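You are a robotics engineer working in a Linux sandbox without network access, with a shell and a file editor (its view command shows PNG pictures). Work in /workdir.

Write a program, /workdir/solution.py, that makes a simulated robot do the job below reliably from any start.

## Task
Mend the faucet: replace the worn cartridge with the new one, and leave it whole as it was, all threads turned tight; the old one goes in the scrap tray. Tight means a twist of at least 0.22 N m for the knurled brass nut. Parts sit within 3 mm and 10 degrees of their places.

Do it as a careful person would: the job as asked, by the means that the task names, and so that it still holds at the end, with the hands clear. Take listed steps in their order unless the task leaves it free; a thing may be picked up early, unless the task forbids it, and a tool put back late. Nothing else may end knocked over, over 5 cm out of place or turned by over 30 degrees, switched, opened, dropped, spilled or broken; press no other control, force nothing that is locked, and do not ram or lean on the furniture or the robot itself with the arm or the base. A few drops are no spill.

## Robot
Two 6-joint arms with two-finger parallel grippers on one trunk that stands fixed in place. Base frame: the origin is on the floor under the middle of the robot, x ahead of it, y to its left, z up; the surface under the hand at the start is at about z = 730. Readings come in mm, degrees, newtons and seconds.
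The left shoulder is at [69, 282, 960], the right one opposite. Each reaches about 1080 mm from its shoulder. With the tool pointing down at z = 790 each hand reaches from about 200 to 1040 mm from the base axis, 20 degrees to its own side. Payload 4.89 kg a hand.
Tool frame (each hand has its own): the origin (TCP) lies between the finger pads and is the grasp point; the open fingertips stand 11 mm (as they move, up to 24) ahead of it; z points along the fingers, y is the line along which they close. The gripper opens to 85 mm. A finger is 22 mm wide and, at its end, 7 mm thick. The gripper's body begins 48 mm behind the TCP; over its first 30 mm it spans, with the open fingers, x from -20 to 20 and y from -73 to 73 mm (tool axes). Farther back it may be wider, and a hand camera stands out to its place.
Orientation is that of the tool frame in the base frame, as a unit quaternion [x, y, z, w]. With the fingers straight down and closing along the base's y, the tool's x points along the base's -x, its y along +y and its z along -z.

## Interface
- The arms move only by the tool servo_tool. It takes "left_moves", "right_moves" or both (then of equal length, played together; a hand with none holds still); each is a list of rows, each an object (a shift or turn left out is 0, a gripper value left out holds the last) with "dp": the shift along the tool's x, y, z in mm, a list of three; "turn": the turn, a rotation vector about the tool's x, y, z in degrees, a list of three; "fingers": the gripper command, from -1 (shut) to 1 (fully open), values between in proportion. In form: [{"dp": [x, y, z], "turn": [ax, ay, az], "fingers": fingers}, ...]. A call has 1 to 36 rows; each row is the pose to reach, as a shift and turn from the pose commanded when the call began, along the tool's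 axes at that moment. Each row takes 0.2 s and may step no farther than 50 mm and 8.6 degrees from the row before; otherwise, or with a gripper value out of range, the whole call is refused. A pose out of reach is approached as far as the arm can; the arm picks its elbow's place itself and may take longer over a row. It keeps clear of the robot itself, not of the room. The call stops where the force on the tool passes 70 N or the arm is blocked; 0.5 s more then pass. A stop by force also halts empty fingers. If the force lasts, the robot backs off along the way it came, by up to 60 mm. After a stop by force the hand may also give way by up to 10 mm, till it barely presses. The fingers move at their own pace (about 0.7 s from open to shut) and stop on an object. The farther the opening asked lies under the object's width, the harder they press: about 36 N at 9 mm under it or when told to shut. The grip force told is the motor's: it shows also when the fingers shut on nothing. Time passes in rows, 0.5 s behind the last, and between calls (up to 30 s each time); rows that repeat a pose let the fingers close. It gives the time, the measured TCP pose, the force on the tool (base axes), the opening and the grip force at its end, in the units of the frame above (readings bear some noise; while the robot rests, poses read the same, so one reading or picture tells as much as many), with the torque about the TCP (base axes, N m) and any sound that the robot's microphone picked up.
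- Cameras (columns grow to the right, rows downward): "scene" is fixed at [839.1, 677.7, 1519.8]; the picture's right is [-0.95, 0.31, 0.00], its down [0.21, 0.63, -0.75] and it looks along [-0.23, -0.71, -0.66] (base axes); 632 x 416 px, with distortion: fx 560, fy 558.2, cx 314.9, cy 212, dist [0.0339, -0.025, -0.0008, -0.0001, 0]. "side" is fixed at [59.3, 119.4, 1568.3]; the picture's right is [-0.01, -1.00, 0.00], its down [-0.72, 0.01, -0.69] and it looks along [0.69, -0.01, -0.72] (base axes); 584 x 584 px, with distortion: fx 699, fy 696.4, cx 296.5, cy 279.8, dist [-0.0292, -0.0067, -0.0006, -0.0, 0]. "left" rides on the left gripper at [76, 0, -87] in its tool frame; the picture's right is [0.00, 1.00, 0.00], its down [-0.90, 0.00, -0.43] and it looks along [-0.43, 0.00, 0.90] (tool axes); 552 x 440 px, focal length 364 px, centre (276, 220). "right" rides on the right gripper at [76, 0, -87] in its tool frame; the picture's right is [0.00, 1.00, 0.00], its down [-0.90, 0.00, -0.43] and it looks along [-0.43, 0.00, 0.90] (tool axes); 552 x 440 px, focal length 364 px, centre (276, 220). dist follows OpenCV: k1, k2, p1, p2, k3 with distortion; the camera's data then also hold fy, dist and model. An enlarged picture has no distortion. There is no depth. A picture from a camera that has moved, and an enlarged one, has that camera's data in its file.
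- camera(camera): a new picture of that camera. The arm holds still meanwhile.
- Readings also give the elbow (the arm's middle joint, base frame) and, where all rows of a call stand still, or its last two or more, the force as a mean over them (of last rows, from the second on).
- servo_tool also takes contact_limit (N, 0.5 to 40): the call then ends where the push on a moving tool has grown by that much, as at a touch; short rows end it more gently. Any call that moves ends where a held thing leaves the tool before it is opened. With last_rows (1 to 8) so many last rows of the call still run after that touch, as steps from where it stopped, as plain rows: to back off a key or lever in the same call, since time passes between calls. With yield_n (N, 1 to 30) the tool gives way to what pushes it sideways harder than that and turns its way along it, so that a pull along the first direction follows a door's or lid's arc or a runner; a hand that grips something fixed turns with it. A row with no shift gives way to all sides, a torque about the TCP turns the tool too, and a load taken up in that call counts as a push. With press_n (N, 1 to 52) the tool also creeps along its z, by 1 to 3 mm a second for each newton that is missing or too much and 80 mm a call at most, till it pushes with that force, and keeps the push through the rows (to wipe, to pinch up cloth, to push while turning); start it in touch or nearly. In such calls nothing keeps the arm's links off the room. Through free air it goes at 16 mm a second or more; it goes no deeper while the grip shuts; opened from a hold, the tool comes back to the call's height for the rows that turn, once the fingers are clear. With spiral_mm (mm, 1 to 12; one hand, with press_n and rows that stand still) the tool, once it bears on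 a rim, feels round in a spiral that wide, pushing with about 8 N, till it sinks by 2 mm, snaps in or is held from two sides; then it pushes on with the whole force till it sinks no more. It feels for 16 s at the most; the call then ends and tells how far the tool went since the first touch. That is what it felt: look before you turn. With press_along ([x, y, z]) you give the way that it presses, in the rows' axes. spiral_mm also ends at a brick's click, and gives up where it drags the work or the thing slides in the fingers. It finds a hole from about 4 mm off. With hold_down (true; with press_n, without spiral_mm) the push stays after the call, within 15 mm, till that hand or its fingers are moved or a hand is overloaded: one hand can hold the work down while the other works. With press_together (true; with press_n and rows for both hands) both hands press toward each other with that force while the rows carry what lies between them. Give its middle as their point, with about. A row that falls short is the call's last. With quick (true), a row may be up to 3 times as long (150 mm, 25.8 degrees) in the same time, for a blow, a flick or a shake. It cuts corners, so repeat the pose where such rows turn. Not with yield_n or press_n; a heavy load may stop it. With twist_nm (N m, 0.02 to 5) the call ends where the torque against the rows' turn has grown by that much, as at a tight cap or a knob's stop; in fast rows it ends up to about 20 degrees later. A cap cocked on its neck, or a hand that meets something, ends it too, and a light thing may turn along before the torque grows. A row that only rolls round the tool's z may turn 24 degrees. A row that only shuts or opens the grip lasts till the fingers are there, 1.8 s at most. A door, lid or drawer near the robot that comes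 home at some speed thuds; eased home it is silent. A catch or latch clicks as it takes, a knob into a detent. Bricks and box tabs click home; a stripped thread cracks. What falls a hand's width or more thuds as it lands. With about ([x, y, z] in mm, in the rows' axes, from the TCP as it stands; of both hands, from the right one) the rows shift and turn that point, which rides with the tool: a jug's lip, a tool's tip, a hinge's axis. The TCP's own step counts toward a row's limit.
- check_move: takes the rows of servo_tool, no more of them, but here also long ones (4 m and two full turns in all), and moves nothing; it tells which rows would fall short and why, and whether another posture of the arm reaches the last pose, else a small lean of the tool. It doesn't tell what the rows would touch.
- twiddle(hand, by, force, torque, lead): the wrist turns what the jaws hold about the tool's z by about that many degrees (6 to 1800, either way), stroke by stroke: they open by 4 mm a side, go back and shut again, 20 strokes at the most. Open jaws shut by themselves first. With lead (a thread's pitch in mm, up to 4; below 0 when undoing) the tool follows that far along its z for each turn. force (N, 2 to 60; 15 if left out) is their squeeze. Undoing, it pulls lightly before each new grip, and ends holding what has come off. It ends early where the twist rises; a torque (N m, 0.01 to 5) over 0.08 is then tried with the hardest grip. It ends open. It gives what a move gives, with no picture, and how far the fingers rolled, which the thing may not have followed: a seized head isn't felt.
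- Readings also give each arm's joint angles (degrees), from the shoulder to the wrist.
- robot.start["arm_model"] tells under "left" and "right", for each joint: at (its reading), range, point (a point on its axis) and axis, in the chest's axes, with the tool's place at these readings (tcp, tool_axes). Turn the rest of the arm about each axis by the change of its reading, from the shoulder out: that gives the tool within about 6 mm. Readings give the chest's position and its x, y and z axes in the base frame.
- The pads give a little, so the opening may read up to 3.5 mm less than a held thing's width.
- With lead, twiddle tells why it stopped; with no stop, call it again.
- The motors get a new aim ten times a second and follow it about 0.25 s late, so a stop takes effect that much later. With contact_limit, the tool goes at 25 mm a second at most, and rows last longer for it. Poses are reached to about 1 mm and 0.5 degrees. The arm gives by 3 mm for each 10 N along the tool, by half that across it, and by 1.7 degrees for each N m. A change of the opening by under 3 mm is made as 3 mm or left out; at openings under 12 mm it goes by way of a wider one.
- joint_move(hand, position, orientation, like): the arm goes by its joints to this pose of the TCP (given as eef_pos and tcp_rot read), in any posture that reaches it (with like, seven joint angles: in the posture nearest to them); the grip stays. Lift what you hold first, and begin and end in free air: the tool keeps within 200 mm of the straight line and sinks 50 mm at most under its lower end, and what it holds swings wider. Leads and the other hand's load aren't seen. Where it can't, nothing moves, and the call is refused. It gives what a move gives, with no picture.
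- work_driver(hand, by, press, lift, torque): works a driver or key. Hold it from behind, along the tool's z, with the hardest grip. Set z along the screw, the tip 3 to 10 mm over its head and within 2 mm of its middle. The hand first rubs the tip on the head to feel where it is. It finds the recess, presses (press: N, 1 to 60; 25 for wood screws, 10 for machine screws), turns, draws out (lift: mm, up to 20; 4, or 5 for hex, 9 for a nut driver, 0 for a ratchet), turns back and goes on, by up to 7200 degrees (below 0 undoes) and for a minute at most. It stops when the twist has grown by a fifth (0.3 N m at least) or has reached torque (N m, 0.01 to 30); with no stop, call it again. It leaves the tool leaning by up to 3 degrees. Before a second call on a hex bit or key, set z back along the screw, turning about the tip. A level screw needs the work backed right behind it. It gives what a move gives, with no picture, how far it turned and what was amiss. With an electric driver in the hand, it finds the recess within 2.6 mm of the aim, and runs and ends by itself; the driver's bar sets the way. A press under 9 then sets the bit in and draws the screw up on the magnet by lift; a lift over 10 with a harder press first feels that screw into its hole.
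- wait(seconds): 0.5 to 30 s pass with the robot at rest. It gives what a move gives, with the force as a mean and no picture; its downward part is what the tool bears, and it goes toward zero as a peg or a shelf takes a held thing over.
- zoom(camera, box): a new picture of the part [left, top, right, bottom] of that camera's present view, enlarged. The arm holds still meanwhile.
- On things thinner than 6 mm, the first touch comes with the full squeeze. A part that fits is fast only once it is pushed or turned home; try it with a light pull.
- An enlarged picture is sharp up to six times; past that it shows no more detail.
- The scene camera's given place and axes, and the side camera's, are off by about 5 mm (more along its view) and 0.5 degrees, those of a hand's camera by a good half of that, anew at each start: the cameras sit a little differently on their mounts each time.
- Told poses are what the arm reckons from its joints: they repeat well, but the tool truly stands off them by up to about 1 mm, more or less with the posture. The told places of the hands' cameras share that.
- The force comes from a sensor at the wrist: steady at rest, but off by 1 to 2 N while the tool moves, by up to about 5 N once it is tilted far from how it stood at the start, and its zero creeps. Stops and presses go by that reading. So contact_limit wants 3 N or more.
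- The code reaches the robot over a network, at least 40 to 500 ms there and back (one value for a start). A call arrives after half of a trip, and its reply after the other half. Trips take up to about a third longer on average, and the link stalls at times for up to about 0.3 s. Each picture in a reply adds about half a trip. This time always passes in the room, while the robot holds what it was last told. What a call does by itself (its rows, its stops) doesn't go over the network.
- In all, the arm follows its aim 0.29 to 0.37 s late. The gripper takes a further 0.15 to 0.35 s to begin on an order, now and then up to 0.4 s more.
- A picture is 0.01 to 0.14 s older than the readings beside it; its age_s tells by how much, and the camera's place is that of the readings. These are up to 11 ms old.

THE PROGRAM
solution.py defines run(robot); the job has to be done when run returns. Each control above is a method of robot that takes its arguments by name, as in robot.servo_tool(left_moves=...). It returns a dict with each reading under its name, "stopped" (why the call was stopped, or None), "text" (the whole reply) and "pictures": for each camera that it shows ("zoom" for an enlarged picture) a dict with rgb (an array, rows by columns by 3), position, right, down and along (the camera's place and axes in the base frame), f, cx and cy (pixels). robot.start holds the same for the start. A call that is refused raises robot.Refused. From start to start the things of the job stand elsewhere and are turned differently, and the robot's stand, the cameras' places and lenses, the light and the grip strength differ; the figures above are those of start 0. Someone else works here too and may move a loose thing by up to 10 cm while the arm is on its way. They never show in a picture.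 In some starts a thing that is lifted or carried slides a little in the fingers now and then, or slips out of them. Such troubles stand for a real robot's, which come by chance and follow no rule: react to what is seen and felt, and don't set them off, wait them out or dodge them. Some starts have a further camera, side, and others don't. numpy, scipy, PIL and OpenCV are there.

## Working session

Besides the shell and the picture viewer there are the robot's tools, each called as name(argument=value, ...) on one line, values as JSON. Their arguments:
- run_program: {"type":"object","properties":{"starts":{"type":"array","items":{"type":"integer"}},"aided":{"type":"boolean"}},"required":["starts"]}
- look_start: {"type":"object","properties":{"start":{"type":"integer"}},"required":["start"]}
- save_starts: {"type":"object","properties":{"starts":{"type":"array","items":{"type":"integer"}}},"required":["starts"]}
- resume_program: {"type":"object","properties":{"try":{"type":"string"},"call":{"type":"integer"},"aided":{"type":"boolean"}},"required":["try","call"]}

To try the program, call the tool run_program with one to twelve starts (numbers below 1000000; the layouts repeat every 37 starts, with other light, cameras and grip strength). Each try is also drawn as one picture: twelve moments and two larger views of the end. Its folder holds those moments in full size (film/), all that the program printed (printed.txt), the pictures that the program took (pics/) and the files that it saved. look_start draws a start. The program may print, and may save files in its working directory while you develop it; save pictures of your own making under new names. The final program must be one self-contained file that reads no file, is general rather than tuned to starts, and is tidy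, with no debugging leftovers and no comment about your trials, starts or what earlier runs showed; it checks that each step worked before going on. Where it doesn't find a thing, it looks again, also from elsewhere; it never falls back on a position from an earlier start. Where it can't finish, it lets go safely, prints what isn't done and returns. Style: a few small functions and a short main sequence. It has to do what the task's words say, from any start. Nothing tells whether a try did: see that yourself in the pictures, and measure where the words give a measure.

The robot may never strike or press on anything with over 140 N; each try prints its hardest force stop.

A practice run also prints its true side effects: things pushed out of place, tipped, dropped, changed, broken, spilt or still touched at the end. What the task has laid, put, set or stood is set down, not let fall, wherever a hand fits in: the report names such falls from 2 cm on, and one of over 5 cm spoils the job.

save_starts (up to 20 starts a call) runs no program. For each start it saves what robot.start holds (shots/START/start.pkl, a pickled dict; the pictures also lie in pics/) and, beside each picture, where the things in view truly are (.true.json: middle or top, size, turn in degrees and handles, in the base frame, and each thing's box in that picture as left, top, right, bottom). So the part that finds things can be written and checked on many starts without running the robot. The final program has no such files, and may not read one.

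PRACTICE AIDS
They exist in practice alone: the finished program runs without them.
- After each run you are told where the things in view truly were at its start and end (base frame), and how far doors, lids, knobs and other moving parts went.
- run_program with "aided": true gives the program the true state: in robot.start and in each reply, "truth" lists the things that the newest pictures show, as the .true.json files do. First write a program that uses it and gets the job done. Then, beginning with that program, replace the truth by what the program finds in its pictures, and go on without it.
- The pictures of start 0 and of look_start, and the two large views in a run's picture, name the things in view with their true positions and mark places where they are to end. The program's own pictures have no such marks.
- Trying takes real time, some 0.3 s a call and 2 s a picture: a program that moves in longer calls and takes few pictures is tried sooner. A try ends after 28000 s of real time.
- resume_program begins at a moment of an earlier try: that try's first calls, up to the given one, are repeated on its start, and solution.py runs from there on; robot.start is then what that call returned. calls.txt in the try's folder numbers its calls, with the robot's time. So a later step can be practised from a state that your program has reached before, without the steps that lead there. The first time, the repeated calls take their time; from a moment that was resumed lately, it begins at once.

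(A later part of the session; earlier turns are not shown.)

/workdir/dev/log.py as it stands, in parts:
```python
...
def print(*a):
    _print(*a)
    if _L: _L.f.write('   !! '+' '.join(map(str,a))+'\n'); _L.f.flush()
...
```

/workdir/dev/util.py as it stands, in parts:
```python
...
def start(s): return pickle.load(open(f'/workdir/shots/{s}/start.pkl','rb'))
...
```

run_program(starts=[381,402,618034,338,334], aided=true)

```text
start 381: the program ran to its end; ended at 573 s after 245 calls; force stops 0; side effects: none; picture: runs/032_start381/film.png
truly, at the start (base frame, mm): new cartridge middle [783.0, 78.0, 765.0], turned -22.0 degrees; knurled brass nut middle [686.0, 35.0, 831.0], turned -135.0 degrees; faucet handle middle [713.0, 8.0, 874.0], turned -135.0 degrees; scrap tray top [534.0, -70.0, 734.0], turned -134.0 degrees; blue breaker middle [810.0, 343.0, 764.0], turned -133.0 degrees; white breaker middle [850.0, 383.0, 764.0], turned -136.0 degrees; scrap tray middle [534.0, -70.0, 745.0], turned -134.0 degrees; blue breaker middle [887.0, 265.0, 764.0], turned -135.0 degrees; red breaker middle [891.0, 424.0, 764.0], turned -137.0 degrees; faucet leaflet middle [915.0, -193.0, 987.0], turned -135.0 degrees; red breaker middle [928.0, 305.0, 764.0], turned -135.0 degrees; white breaker middle [969.0, 346.0, 764.0], turned -133.0 degrees
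truly, at the end (base frame, mm): new cartridge middle [685.0, 37.0, 841.0], turned -134.0 degrees; knurled brass nut middle [686.0, 35.0, 831.0], turned 14.0 degrees; faucet handle middle [713.0, 9.0, 874.0], turned -135.0 degrees; worn cartridge middle [534.0, -70.0, 769.0], turned -120.0 degrees; scrap tray top [534.0, -70.0, 734.0], turned -134.0 degrees
A mishap: the handle is not where it was.
The faucet is mended.

start 402: the program ran to its end; ended at 467 s after 219 calls; force stops 0; side effects: none; picture: runs/032_start402/film.png
truly, at the start (base frame, mm): new cartridge middle [685.0, -69.0, 765.0], turned -79.0 degrees; knurled brass nut middle [610.0, -60.0, 831.0], turned -180.0 degrees; faucet handle middle [610.0, -98.0, 874.0], turned -180.0 degrees; scrap tray top [473.0, -14.0, 734.0], turned -157.0 degrees; faucet leaflet middle [610.0, -384.0, 987.0], turned -180.0 degrees; spare battery catch middle [690.0, -580.0, 830.0], slid to -0.0 (shut 0.0, open 4.0); spare battery middle [690.0, -630.0, 825.0], turned 90.0 degrees; scrap tray middle [473.0, -14.0, 745.0], turned -157.0 degrees
truly, at the end (base frame, mm): new cartridge middle [610.0, -59.0, 841.0], turned 180.0 degrees; knurled brass nut middle [610.0, -60.0, 831.0], turned -18.0 degrees; faucet handle middle [610.0, -98.0, 874.0], turned -180.0 degrees; worn cartridge middle [473.0, -14.0, 769.0], turned 180.0 degrees; scrap tray top [473.0, -14.0, 734.0], turned -157.0 degrees; faucet leaflet middle [610.0, -384.0, 987.0], turned -180.0 degrees; battery charger middle [530.0, -630.0, 826.0], turned 90.0 degrees
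truly, parts that move: spare battery catch slides from 0 (shut) to 4 (open) mm: -0 at the start, -0 to -0 on the way, -0 at the end
The faucet is mended.

start 618034: the program ran to its end; ended at 520 s after 227 calls; force stops 0; side effects: none; picture: runs/032_start618034/film.png
truly, at the start (base frame, mm): new cartridge middle [895.0, -69.0, 765.0], turned -173.0 degrees; knurled brass nut middle [757.0, -35.0, 831.0], turned -135.0 degrees; faucet handle middle [783.0, -62.0, 874.0], turned -135.0 degrees; scrap tray top [739.0, -201.0, 734.0], turned -104.0 degrees; scrap tray middle [739.0, -201.0, 745.0], turned -104.0 degrees; faucet leaflet middle [985.0, -264.0, 987.0], turned -135.0 degrees
truly, at the end (base frame, mm): new cartridge middle [756.0, -35.0, 841.0], turned -135.0 degrees; knurled brass nut middle [757.0, -35.0, 831.0], turned 29.0 degrees; faucet handle middle [784.0, -62.0, 874.0], turned -135.0 degrees; worn cartridge middle [739.0, -201.0, 769.0], turned -120.0 degrees; scrap tray top [739.0, -201.0, 734.0], turned -104.0 degrees
The faucet is mended.

start 338: the program ran to its end; ended at 592 s after 261 calls; force stops 0; side effects: none; picture: runs/032_start338/film.png
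truly, at the start (base frame, mm): new cartridge middle [903.0, -85.0, 765.0], turned -168.0 degrees; knurled brass nut middle [760.0, -10.0, 831.0], turned -180.0 degrees; faucet handle middle [760.0, -48.0, 874.0], turned -180.0 degrees; scrap tray top [897.0, 40.0, 734.0], turned -6.0 degrees; faucet leaflet middle [755.0, -334.0, 987.0], turned 179.0 degrees
truly, at the end (base frame, mm): new cartridge middle [759.0, -8.0, 841.0], turned -180.0 degrees; knurled brass nut middle [760.0, -10.0, 831.0], turned -21.0 degrees; faucet handle middle [760.0, -48.0, 874.0], turned -180.0 degrees; worn cartridge middle [897.0, 40.0, 769.0], turned 180.0 degrees; scrap tray top [897.0, 40.0, 734.0], turned -6.0 degrees; faucet leaflet middle [755.0, -334.0, 987.0], turned 179.0 degrees
The faucet is mended.

start 334: the program ran to its end; ended at 662 s after 288 calls; force stops 0; side effects: none; picture: runs/032_start334/film.png
truly, at the start (base frame, mm): new cartridge middle [799.0, -25.0, 765.0], turned -172.0 degrees; knurled brass nut middle [710.0, 40.0, 831.0], turned -180.0 degrees; faucet handle middle [710.0, 2.0, 874.0], turned -180.0 degrees; scrap tray top [556.0, -13.0, 734.0], turned 164.0 degrees; faucet leaflet middle [710.0, -284.0, 987.0], turned -180.0 degrees; scrap tray middle [556.0, -13.0, 745.0], turned 164.0 degrees; spare battery catch middle [790.0, -480.0, 830.0], slid to -0.0 (shut 0.0, open 4.0)
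truly, at the end (base frame, mm): new cartridge middle [710.0, 42.0, 841.0], turned -180.0 degrees; knurled brass nut middle [710.0, 40.0, 831.0], turned -34.0 degrees; faucet handle middle [710.0, 2.0, 874.0], turned -180.0 degrees; worn cartridge middle [555.0, -12.0, 769.0], turned -180.0 degrees; scrap tray top [556.0, -13.0, 734.0], turned 164.0 degrees; faucet leaflet middle [710.0, -284.0, 987.0], turned -180.0 degrees; battery charger middle [630.0, -530.0, 826.0], turned 90.0 degrees
truly, parts that move: spare battery catch slides from 0 (shut) to 4 (open) mm: -0 at the start, -0 to -0 on the way, -0 at the end
A mishap: the new cartridge slipped out.
The faucet is mended.
```

```bash
cd /workdir; cp old/solution_v6_final.py solution.py; python3 -c "import solution; print('ok')"; for r in 029_start375 030_start402 031_start618034; do cmp solution.py runs/$r/solution.py && echo "same as $r"; done
echo "--- force stops in the unaided tries' call lists"; grep -i -n "stop\|force" runs/029_start381/calls.txt runs/030_start402/calls.txt runs/031_start618034/calls.txt | head
for r in 029_start381 030_start402 031_start618034; do echo $r; tail -16 runs/$r/calls.txt | tr '\n' ';'; echo; done
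echo "--- logged copies: last twist on the nut, and the press"
for r in runs/032_start*; do echo $r; grep "roll<screw_on" $r/trace.txt | tail -1 | grep -o "Tz=[^ ]*"; grep "snap" $r/trace.txt | cut -c1-260; done
```

```text
ok
same as 029_start375
same as 030_start402
same as 031_start618034
--- force stops in the unaided tries' call lists
029_start381
221 463.0 s servo_tool;222 465.0 s servo_tool;223 466.6 s servo_tool;224 471.8 s servo_tool;225 473.2 s servo_tool;226 475.0 s servo_tool;227 476.2 s servo_tool;228 478.0 s servo_tool;229 479.8 s servo_tool;230 480.8 s servo_tool;231 482.6 s servo_tool;232 484.1 s servo_tool;233 484.3 s zoom;234 486.8 s servo_tool;235 491.2 s servo_tool;236 495.6 s servo_tool;
030_start402
208 429.9 s servo_tool;209 431.4 s servo_tool;210 436.5 s servo_tool;211 441.2 s servo_tool;212 442.9 s servo_tool;213 444.1 s servo_tool;214 445.0 s servo_tool;215 446.8 s servo_tool;216 448.6 s servo_tool;217 450.2 s servo_tool;218 452.1 s servo_tool;219 453.6 s servo_tool;220 453.7 s zoom;221 456.0 s servo_tool;222 460.3 s servo_tool;223 464.2 s servo_tool;
031_start618034
221 491.4 s servo_tool;222 493.1 s servo_tool;223 498.4 s servo_tool;224 501.4 s servo_tool;225 503.3 s servo_tool;226 504.6 s servo_tool;227 505.6 s servo_tool;228 507.6 s servo_tool;229 509.8 s servo_tool;230 510.9 s servo_tool;231 512.6 s servo_tool;232 514.3 s servo_tool;233 514.5 s zoom;234 517.0 s servo_tool;235 521.5 s servo_tool;236 525.8 s servo_tool;
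--- logged copies: last twist on the nut, and the press
runs/032_start334
Tz=0.46
281 c=100 t=647 push_on l p=[709.4, 40.3, 907.6] F=[-5.7, 1.8, 30.1] Tz=0.07 gap=0.0 gf=33.6 q7=89.8 ['heard: snap']
runs/032_start338
Tz=0.87
254 c=50 t=575 push_on r p=[760.9, -8.0, 908.0] F=[-5.6, -3.4, 29.8] Tz=0.02 gap=0.0 gf=32.5 q7=-90.0 ['heard: snap']
runs/032_start381
Tz=0.5
238 c=87 t=557 push_on l p=[687.3, 33.1, 908.0] F=[-6.1, 2.8, 29.9] Tz=0.05 gap=0.0 gf=37.5 q7=90.3 ['heard: snap']
runs/032_start402
Tz=0.59
212 c=48 t=452 push_on r p=[612.8, -59.8, 907.8] F=[-1.9, -1.8, 29.2] Tz=0.01 gap=0.0 gf=38.9 q7=-90.1 ['heard: snap']
runs/032_start618034
Tz=0.52
220 c=46 t=504 push_on r p=[759.1, -34.9, 907.7] F=[-3.9, 0.3, 30.1] Tz=-0.04 gap=0.0 gf=38.2 q7=-89.9 ['heard: snap']
```

```bash
cd /workdir; cat > solution.py <<'E'
def run(robot):
    print(robot.start["stopped"], "|", [l for l in robot.start["text"].split("\n") if "heard" in l])
E
```

```text
(no output)
```

resume_program(try="029_start381", call=229)

```text
start 381: the program ran to its end; ended at 480 s after 0 calls; force stops 1, the hardest at 70 N; side effects: faucet handle is still touched; picture: runs/033_start381/film.png
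truly, at the start (base frame, mm): new cartridge middle [783.0, 78.0, 765.0], turned -22.0 degrees; knurled brass nut middle [686.0, 35.0, 831.0], turned -135.0 degrees; faucet handle middle [713.0, 8.0, 874.0], turned -135.0 degrees; scrap tray top [534.0, -70.0, 734.0], turned -134.0 degrees; blue breaker middle [810.0, 343.0, 764.0], turned -133.0 degrees; white breaker middle [850.0, 383.0, 764.0], turned -136.0 degrees; scrap tray middle [534.0, -70.0, 745.0], turned -134.0 degrees; blue breaker middle [887.0, 265.0, 764.0], turned -135.0 degrees; red breaker middle [891.0, 424.0, 764.0], turned -137.0 degrees; faucet leaflet middle [915.0, -193.0, 987.0], turned -135.0 degrees; red breaker middle [928.0, 305.0, 764.0], turned -135.0 degrees; white breaker middle [969.0, 346.0, 764.0], turned -133.0 degrees
truly, at the end (base frame, mm): new cartridge middle [685.0, 36.0, 841.0], turned -135.0 degrees; knurled brass nut middle [686.0, 35.0, 831.0], turned 11.0 degrees; faucet handle middle [713.0, 9.0, 874.0], turned -135.0 degrees; worn cartridge middle [533.0, -70.0, 769.0], turned -120.0 degrees; scrap tray top [534.0, -70.0, 734.0], turned -134.0 degrees; scrap tray middle [534.0, -70.0, 745.0], turned -134.0 degrees; faucet leaflet middle [915.0, -193.0, 987.0], turned -135.0 degrees; blue breaker middle [887.0, 265.0, 764.0], turned -135.0 degrees; red breaker middle [965.0, 187.0, 764.0], turned -137.0 degrees; blue breaker middle [810.0, 343.0, 764.0], turned -133.0 degrees; red breaker middle [928.0, 305.0, 764.0], turned -135.0 degrees; blue breaker middle [1001.0, 223.0, 764.0], turned -134.0 degrees; white breaker middle [850.0, 383.0, 764.0], turned -136.0 degrees; white breaker middle [969.0, 346.0, 764.0], turned -133.0 degrees; wide green breaker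 middle [1043.0, 265.0, 764.0], turned -136.0 degrees
stopped in row 6 (left hand): the force on the tool passed its limit at 70 N (the readings are from after the stop); the commanded pose is now the measured one | ['heard: snap']
```

resume_program(try="030_start402", call=216)

```text
start 402: the program ran to its end; ended at 449 s after 0 calls; force stops 1, the hardest at 70 N; side effects: faucet handle is still touched; picture: runs/034_start402/film.png
truly, at the start (base frame, mm): new cartridge middle [685.0, -69.0, 765.0], turned -79.0 degrees; knurled brass nut middle [610.0, -60.0, 831.0], turned -180.0 degrees; faucet handle middle [610.0, -98.0, 874.0], turned -180.0 degrees; scrap tray top [473.0, -14.0, 734.0], turned -157.0 degrees; faucet leaflet middle [610.0, -384.0, 987.0], turned -180.0 degrees; spare battery catch middle [690.0, -580.0, 830.0], slid to -0.0 (shut 0.0, open 4.0); spare battery middle [690.0, -630.0, 825.0], turned 90.0 degrees; scrap tray middle [473.0, -14.0, 745.0], turned -157.0 degrees
truly, at the end (base frame, mm): new cartridge middle [611.0, -58.0, 841.0], turned 180.0 degrees; knurled brass nut middle [610.0, -60.0, 831.0], turned -20.0 degrees; faucet handle middle [610.0, -98.0, 874.0], turned 180.0 degrees; worn cartridge middle [474.0, -14.0, 769.0], turned -180.0 degrees; scrap tray top [473.0, -14.0, 734.0], turned -157.0 degrees; scrap tray middle [473.0, -14.0, 745.0], turned -157.0 degrees; faucet leaflet middle [610.0, -384.0, 987.0], turned -180.0 degrees; blue breaker middle [915.0, -40.0, 764.0], turned -180.0 degrees; red breaker middle [915.0, -150.0, 764.0], turned 178.0 degrees; blue breaker middle [915.0, 70.0, 764.0], turned -178.0 degrees; red breaker middle [972.0, -40.0, 764.0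], turned -180.0 degrees; blue breaker middle [965.0, -150.0, 764.0], turned -179.0 degrees; white breaker middle [972.0, 70.0, 764.0], turned 179.0 degrees; white breaker middle [1030.0, -40.0, 764.0], turned -178.0 degrees; wide green breaker middle [1025.0, -150.0, 764.0], turned 179.0 degrees
truly, parts that move: spare battery catch slides from 0 (shut) to 4 (open) mm: -0 at the start, -0 to -0 on the way, -0 at the end
stopped in row 7 (right hand): the force on the tool passed its limit at 70 N (the readings are from after the stop); the commanded pose is now the measured one | ['heard: snap']
```

resume_program(try="031_start618034", call=229)

```text
start 618034: the program ran to its end; ended at 510 s after 0 calls; force stops 1, the hardest at 70 N; side effects: faucet handle is still touched; picture: runs/035_start618034/film.png
truly, at the start (base frame, mm): new cartridge middle [895.0, -69.0, 765.0], turned -173.0 degrees; knurled brass nut middle [757.0, -35.0, 831.0], turned -135.0 degrees; faucet handle middle [783.0, -62.0, 874.0], turned -135.0 degrees; scrap tray top [739.0, -201.0, 734.0], turned -104.0 degrees; scrap tray middle [739.0, -201.0, 745.0], turned -104.0 degrees; faucet leaflet middle [985.0, -264.0, 987.0], turned -135.0 degrees
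truly, at the end (base frame, mm): new cartridge middle [756.0, -34.0, 841.0], turned -135.0 degrees; knurled brass nut middle [757.0, -35.0, 831.0], turned 26.0 degrees; faucet handle middle [784.0, -62.0, 874.0], turned -134.0 degrees; worn cartridge middle [740.0, -201.0, 769.0], turned -120.0 degrees; scrap tray top [739.0, -201.0, 734.0], turned -104.0 degrees; scrap tray middle [739.0, -201.0, 745.0], turned -104.0 degrees; faucet leaflet middle [985.0, -264.0, 987.0], turned -135.0 degrees; blue breaker middle [958.0, 194.0, 764.0], turned -135.0 degrees; red breaker middle [1036.0, 117.0, 764.0], turned -137.0 degrees; blue breaker middle [880.0, 272.0, 764.0], turned -133.0 degrees; red breaker middle [998.0, 235.0, 764.0], turned -135.0 degrees; blue breaker middle [1071.0, 152.0, 764.0], turned -134.0 degrees; white breaker middle [921.0, 313.0, 764.0], turned -136.0 degrees; white breaker middle [1039.0, 276.0, 764.0], turned -133.0 degrees; wide green breaker middle [1114.0, 194.0, 764.0], turned -136.0 degrees
stopped in row 8 (right hand): the force on the tool passed its limit at 70 N (the readings are from after the stop); the commanded pose is now the measured one | ['heard: snap']
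```

```bash
cd /workdir; cp old/solution_v6_final.py solution.py; python3 -c "import solution; print('restored')"; cmp solution.py runs/031_start618034/solution.py && echo same
```

```text
restored
same
```

run_program(starts=[409,411,427,428,441,442,443,446,448,464,465,478])

```text
start 409: the program ran to its end; ended at 467 s after 216 calls; force stops 0; side effects: none; picture: runs/036_start409/film.png
truly, at the start (base frame, mm): new cartridge middle [267.0, 657.0, 765.0], turned -175.0 degrees; knurled brass nut middle [410.0, 510.0, 831.0], turned -90.0 degrees; faucet handle middle [448.0, 510.0, 874.0], turned -90.0 degrees; scrap tray top [375.0, 387.0, 734.0], turned -83.0 degrees; faucet leaflet middle [734.0, 510.0, 987.0], turned -90.0 degrees; scrap tray middle [375.0, 387.0, 745.0], turned -83.0 degrees
truly, at the end (base frame, mm): new cartridge middle [409.0, 510.0, 841.0], turned -90.0 degrees; knurled brass nut middle [410.0, 510.0, 831.0], turned 58.0 degrees; faucet handle middle [448.0, 510.0, 874.0], turned -90.0 degrees; worn cartridge middle [375.0, 387.0, 769.0], turned -90.0 degrees; scrap tray top [375.0, 387.0, 734.0], turned -83.0 degrees; faucet leaflet middle [734.0, 510.0, 987.0], turned -90.0 degrees
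truly, parts that move: spare battery catch slides from 0 (shut) to 4 (open) mm: -0 at the start, -0 to -0 on the way, -0 at the end
The faucet is mended.

start 411: the program ran to its end; ended at 629 s after 274 calls; force stops 0; side effects: none; picture: runs/036_start411/film.png
truly, at the start (base frame, mm): new cartridge middle [973.0, 12.0, 765.0], turned -85.0 degrees; knurled brass nut middle [810.0, 40.0, 831.0], turned -180.0 degrees; faucet handle middle [810.0, 2.0, 874.0], turned -180.0 degrees; scrap tray top [651.0, 43.0, 734.0], turned -161.0 degrees; faucet leaflet middle [810.0, -284.0, 987.0], turned -180.0 degrees; scrap tray middle [651.0, 43.0, 745.0], turned -161.0 degrees
truly, at the end (base frame, mm): new cartridge middle [811.0, 42.0, 841.0], turned 179.0 degrees; knurled brass nut middle [810.0, 40.0, 831.0], turned -46.0 degrees; faucet handle middle [810.0, 2.0, 874.0], turned 180.0 degrees; worn cartridge middle [650.0, 44.0, 769.0], turned 180.0 degrees; scrap tray top [651.0, 43.0, 734.0], turned -161.0 degrees
truly, parts that move: spare battery catch slides from 0 (shut) to 4 (open) mm: -0 at the start, -0 to -0 on the way, -0 at the end
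A mishap: the handle sits askew in the fingers.
The faucet is mended.

start 427: the program ran to its end; ended at 502 s after 220 calls; force stops 0; side effects: none; picture: runs/036_start427/film.png
truly, at the start (base frame, mm): new cartridge middle [497.0, -451.0, 765.0], turned 75.0 degrees; knurled brass nut middle [610.0, -510.0, 831.0], turned -180.0 degrees; faucet handle middle [610.0, -548.0, 874.0], turned -180.0 degrees; scrap tray top [481.0, -566.0, 734.0], turned -174.0 degrees; faucet leaflet middle [610.0, -833.0, 987.0], turned -180.0 degrees; scrap tray middle [481.0, -566.0, 745.0], turned -174.0 degrees
truly, at the end (base frame, mm): new cartridge middle [610.0, -509.0, 841.0], turned 180.0 degrees; knurled brass nut middle [610.0, -510.0, 831.0], turned -44.0 degrees; faucet handle middle [610.0, -548.0, 874.0], turned 180.0 degrees; worn cartridge middle [481.0, -565.0, 769.0], turned -180.0 degrees; scrap tray top [481.0, -566.0, 734.0], turned -174.0 degrees
The faucet is mended.

start 428: the program ran to its end; ended at 586 s after 253 calls; force stops 0; side effects: none; picture: runs/036_start428/film.png
truly, at the start (base frame, mm): new cartridge middle [945.0, 79.0, 765.0], turned 71.0 degrees; knurled brass nut middle [810.0, 40.0, 831.0], turned -180.0 degrees; faucet handle middle [810.0, 2.0, 874.0], turned -180.0 degrees; scrap tray top [644.0, 66.0, 734.0], turned 174.0 degrees; faucet leaflet middle [810.0, -284.0, 987.0], turned -180.0 degrees; scrap tray middle [644.0, 66.0, 745.0], turned 174.0 degrees
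truly, at the end (base frame, mm): new cartridge middle [810.0, 41.0, 841.0], turned -180.0 degrees; knurled brass nut middle [810.0, 40.0, 831.0], turned -34.0 degrees; faucet handle middle [810.0, 2.0, 874.0], turned 180.0 degrees; worn cartridge middle [643.0, 66.0, 769.0], turned 180.0 degrees; scrap tray top [644.0, 66.0, 734.0], turned 174.0 degrees
The faucet is mended.

start 441: the program ran to its end; ended at 513 s after 217 calls; force stops 0; side effects: none; picture: runs/036_start441/film.png
truly, at the start (base frame, mm): new cartridge middle [636.0, -556.0, 765.0], turned 74.0 degrees; knurled brass nut middle [560.0, -460.0, 831.0], turned -180.0 degrees; faucet handle middle [560.0, -498.0, 874.0], turned -180.0 degrees; scrap tray top [399.0, -559.0, 734.0], turned -174.0 degrees; faucet leaflet middle [560.0, -784.0, 987.0], turned -180.0 degrees; scrap tray middle [399.0, -559.0, 745.0], turned -174.0 degrees
truly, at the end (base frame, mm): new cartridge middle [560.0, -459.0, 841.0], turned -180.0 degrees; knurled brass nut middle [560.0, -460.0, 831.0], turned -40.0 degrees; faucet handle middle [560.0, -498.0, 874.0], turned 180.0 degrees; worn cartridge middle [398.0, -559.0, 769.0], turned 180.0 degrees; scrap tray top [399.0, -559.0, 734.0], turned -174.0 degrees
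The faucet is mended.

start 442: the program ran to its end; ended at 580 s after 248 calls; force stops 0; side effects: none; picture: runs/036_start442/film.png
truly, at the start (base frame, mm): new cartridge middle [927.0, 55.0, 765.0], turned -38.0 degrees; knurled brass nut middle [757.0, -35.0, 831.0], turned -135.0 degrees; faucet handle middle [783.0, -62.0, 874.0], turned -135.0 degrees; scrap tray top [655.0, -141.0, 734.0], turned -153.0 degrees; blue breaker middle [880.0, 272.0, 764.0], turned -133.0 degrees; scrap tray middle [655.0, -141.0, 745.0], turned -153.0 degrees; white breaker middle [921.0, 313.0, 764.0], turned -136.0 degrees; blue breaker middle [958.0, 194.0, 764.0], turned -135.0 degrees
truly, at the end (base frame, mm): new cartridge middle [756.0, -35.0, 841.0], turned -136.0 degrees; knurled brass nut middle [757.0, -35.0, 831.0], turned 14.0 degrees; faucet handle middle [783.0, -62.0, 874.0], turned -135.0 degrees; worn cartridge middle [655.0, -139.0, 769.0], turned -150.0 degrees; scrap tray top [655.0, -141.0, 734.0], turned -153.0 degrees
The faucet is mended.

start 443: the program ran to its end; ended at 656 s after 260 calls; force stops 0; side effects: none; picture: runs/036_start443/film.png
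truly, at the start (base frame, mm): new cartridge middle [464.0, -21.0, 765.0], turned -25.0 degrees; knurled brass nut middle [560.0, -10.0, 831.0], turned -180.0 degrees; faucet handle middle [560.0, -48.0, 874.0], turned -180.0 degrees; scrap tray top [620.0, -137.0, 734.0], turned 7.0 degrees; faucet leaflet middle [573.0, -334.0, 987.0], turned 180.0 degrees; scrap tray middle [620.0, -137.0, 745.0], turned 7.0 degrees; spare battery middle [640.0, -580.0, 825.0], turned 90.0 degrees
truly, at the end (base frame, mm): new cartridge middle [560.0, -8.0, 841.0], turned 180.0 degrees; knurled brass nut middle [560.0, -10.0, 831.0], turned -28.0 degrees; faucet handle middle [560.0, -48.0, 874.0], turned 180.0 degrees; worn cartridge middle [620.0, -137.0, 769.0], turned -120.0 degrees; scrap tray top [620.0, -137.0, 734.0], turned 7.0 degrees; faucet leaflet middle [573.0, -334.0, 987.0], turned 180.0 degrees; battery charger middle [480.0, -580.0, 826.0], turned 90.0 degrees; spare battery catch middle [640.0, -530.0, 830.0], slid to -0.0 (shut 0.0, open 4.0)
truly, parts that move: spare battery catch slides from 0 (shut) to 4 (open) mm: -0 at the start, -0 to -0 on the way, -0 at the end
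A mishap: a move was stopped: stopped in row 11 (right hand): the held thing left the tool; the commanded pose is now the measured one.
The faucet is mended.

start 446: the program ran to its end; ended at 460 s after 221 calls; force stops 0; side effects: none; picture: runs/036_start446/film.png
truly, at the start (base frame, mm): new cartridge middle [267.0, 657.0, 765.0], turned -175.0 degrees; knurled brass nut middle [410.0, 510.0, 831.0], turned -90.0 degrees; faucet handle middle [448.0, 510.0, 874.0], turned -90.0 degrees; scrap tray top [375.0, 387.0, 734.0], turned -83.0 degrees; faucet leaflet middle [734.0, 510.0, 987.0], turned -90.0 degrees; scrap tray middle [375.0, 387.0, 745.0], turned -83.0 degrees; red breaker middle [500.0, 815.0, 764.0], turned -92.0 degrees
truly, at the end (base frame, mm): new cartridge middle [409.0, 509.0, 841.0], turned -90.0 degrees; knurled brass nut middle [410.0, 510.0, 831.0], turned 58.0 degrees; faucet handle middle [448.0, 510.0, 874.0], turned -90.0 degrees; worn cartridge middle [375.0, 387.0, 769.0], turned -90.0 degrees; scrap tray top [375.0, 387.0, 734.0], turned -83.0 degrees; faucet leaflet middle [734.0, 510.0, 987.0], turned -90.0 degrees
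truly, parts that move: spare battery catch slides from 0 (shut) to 4 (open) mm: -0 at the start, -0 to -0 on the way, -0 at the end
The faucet is mended.

start 448: the program ran to its end; ended at 527 s after 250 calls; force stops 0; side effects: none; picture: runs/036_start448/film.png
truly, at the start (base frame, mm): new cartridge middle [973.0, 12.0, 765.0], turned -85.0 degrees; knurled brass nut middle [810.0, 40.0, 831.0], turned -180.0 degrees; faucet handle middle [810.0, 2.0, 874.0], turned -180.0 degrees; scrap tray top [651.0, 43.0, 734.0], turned -161.0 degrees; faucet leaflet middle [810.0, -284.0, 987.0], turned -180.0 degrees; scrap tray middle [651.0, 43.0, 745.0], turned -161.0 degrees
truly, at the end (base frame, mm): new cartridge middle [811.0, 42.0, 841.0], turned 180.0 degrees; knurled brass nut middle [810.0, 40.0, 831.0], turned -44.0 degrees; faucet handle middle [810.0, 2.0, 874.0], turned -180.0 degrees; worn cartridge middle [651.0, 43.0, 769.0], turned 180.0 degrees; scrap tray top [651.0, 43.0, 734.0], turned -161.0 degrees
The faucet is mended.

start 464: the program ran to its end; ended at 455 s after 219 calls; force stops 0; side effects: none; picture: runs/036_start464/film.png
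truly, at the start (base frame, mm): new cartridge middle [497.0, -451.0, 765.0], turned 75.0 degrees; knurled brass nut middle [610.0, -510.0, 831.0], turned -180.0 degrees; faucet handle middle [610.0, -548.0, 874.0], turned -180.0 degrees; scrap tray top [481.0, -566.0, 734.0], turned -174.0 degrees; scrap tray middle [481.0, -566.0, 745.0], turned -174.0 degrees
truly, at the end (base frame, mm): new cartridge middle [610.0, -509.0, 841.0], turned -180.0 degrees; knurled brass nut middle [610.0, -510.0, 831.0], turned -30.0 degrees; faucet handle middle [610.0, -548.0, 874.0], turned 180.0 degrees; worn cartridge middle [482.0, -566.0, 769.0], turned -180.0 degrees; scrap tray top [481.0, -566.0, 734.0], turned -174.0 degrees
The faucet is mended.

start 465: the program ran to its end; ended at 582 s after 247 calls; force stops 0; side effects: none; picture: runs/036_start465/film.png
truly, at the start (base frame, mm): new cartridge middle [945.0, 79.0, 765.0], turned 71.0 degrees; knurled brass nut middle [810.0, 40.0, 831.0], turned -180.0 degrees; faucet handle middle [810.0, 2.0, 874.0], turned -180.0 degrees; scrap tray top [644.0, 66.0, 734.0], turned 174.0 degrees; faucet leaflet middle [810.0, -284.0, 987.0], turned -180.0 degrees; scrap tray middle [644.0, 66.0, 745.0], turned 174.0 degrees; battery charger middle [730.0, -530.0, 826.0], turned 90.0 degrees
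truly, at the end (base frame, mm): new cartridge middle [810.0, 41.0, 841.0], turned 180.0 degrees; knurled brass nut middle [810.0, 40.0, 831.0], turned -41.0 degrees; faucet handle middle [810.0, 2.0, 874.0], turned 180.0 degrees; worn cartridge middle [641.0, 65.0, 769.0], turned -180.0 degrees; scrap tray top [644.0, 66.0, 734.0], turned 174.0 degrees
truly, parts that move: spare battery catch slides from 0 (shut) to 4 (open) mm: -0 at the start, -0 to -0 on the way, -0 at the end
The faucet is mended.

start 478: the program ran to its end; ended at 488 s after 222 calls; force stops 0; side effects: none; picture: runs/036_start478/film.png
truly, at the start (base frame, mm): new cartridge middle [636.0, -556.0, 765.0], turned 74.0 degrees; knurled brass nut middle [560.0, -460.0, 831.0], turned -180.0 degrees; faucet handle middle [560.0, -498.0, 874.0], turned -180.0 degrees; scrap tray top [399.0, -559.0, 734.0], turned -174.0 degrees; faucet leaflet middle [560.0, -783.0, 987.0], turned -180.0 degrees; scrap tray middle [399.0, -559.0, 745.0], turned -174.0 degrees
truly, at the end (base frame, mm): new cartridge middle [560.0, -459.0, 841.0], turned 180.0 degrees; knurled brass nut middle [560.0, -460.0, 831.0], turned -33.0 degrees; faucet handle middle [560.0, -498.0, 874.0], turned 180.0 degrees; worn cartridge middle [399.0, -559.0, 769.0], turned 180.0 degrees; scrap tray top [399.0, -559.0, 734.0], turned -174.0 degrees
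truly, parts that move: spare battery catch slides from 0 (shut) to 4 (open) mm: -0 at the start, -0 to -0 on the way, -0 at the end
The faucet is mended.
```

```bash
cd /workdir; cmp solution.py runs/036_start478/solution.py && echo "final = tried version"; grep -n "open(\|pickle\|truth\|note(" solution.py | grep -v "hand.open\|def open"; grep -n "#" solution.py | cut -c1-130; cat runs/029_*/printed.txt runs/03[016]_*/printed.txt | sed 's/stopped in row [0-9]* ([a-z]* hand): //; s/; the commanded.*//' | sort | uniq -c | sort -rn
```

```text
final = tried version
27:# ---------------------------------------------------------------- poses (4 x 4 matrices, mm and degrees)
90:# ---------------------------------------------------------------- shapes
167:# ---------------------------------------------------------------- the things, each with its origin under its middle
168:# z is up; x points to the faucet's front, where the slot for the cartridge's key is.
219:# ---------------------------------------------------------------- seeing
413:# ---------------------------------------------------------------- one arm
570:# ---------------------------------------------------------------- the loose parts
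672:# ---------------------------------------------------------------- the bench: what is known of it, and looking at it
840:# ---------------------------------------------------------------- getting ready
915:# ---------------------------------------------------------------- choosing grips and places
1016:# ---------------------------------------------------------------- taking and setting down
1173:# ---------------------------------------------------------------- the steps of the job
     48 The faucet is mended.
     11 A mishap: a move was stopped: the held thing left the tool
      5 A mishap: the handle is not where it was.
      4 A mishap: the nut is not where it was.
      2 A mishap: the nut is not in the fingers.
      1 A mishap: the new cartridge is not where it was.
      1 A mishap: the handle sits askew in the fingers.
```

View /workdir/runs/036_start411/film.png

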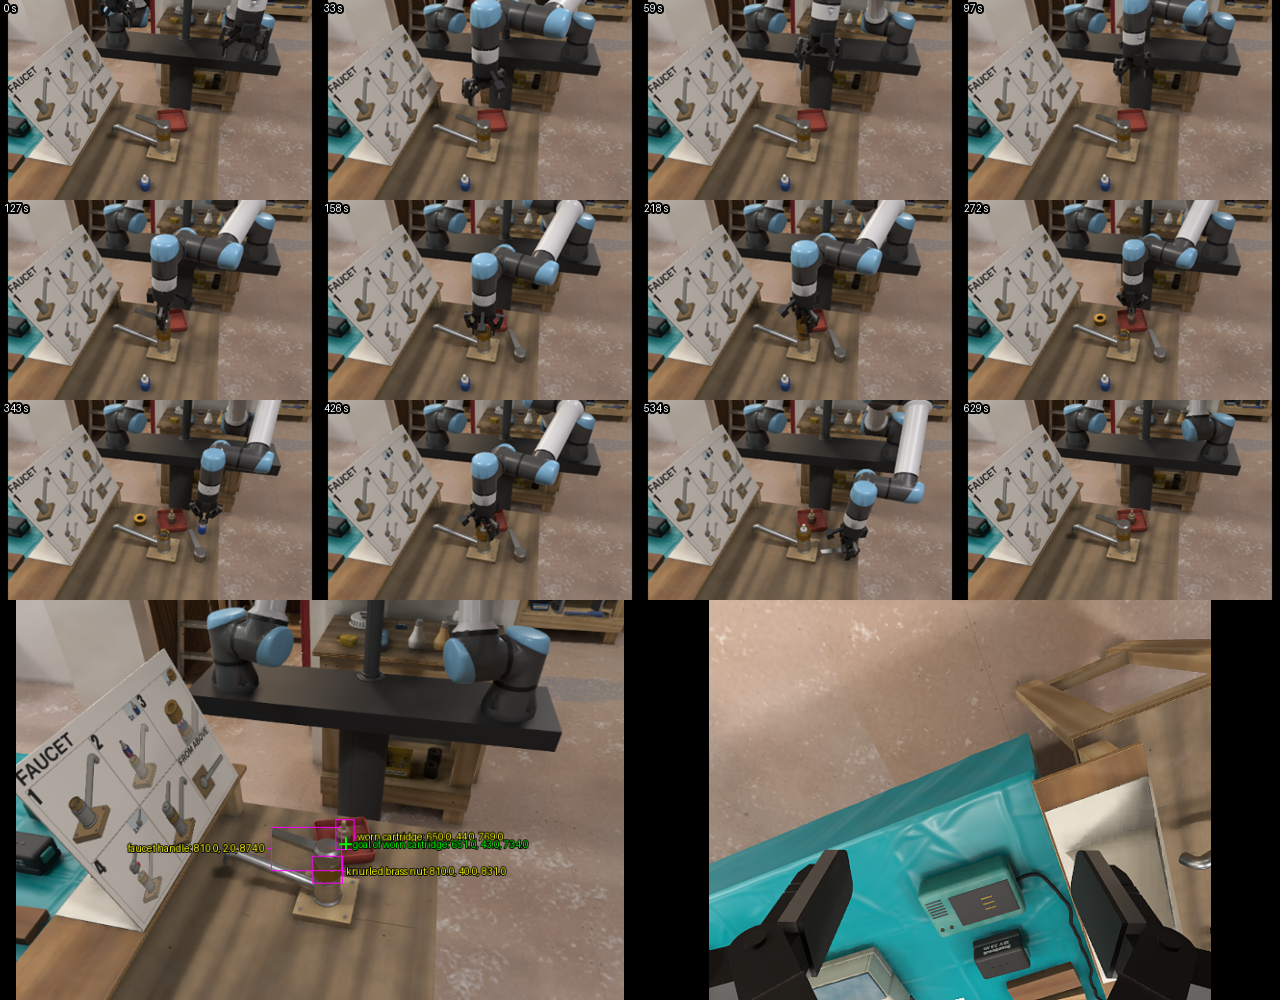

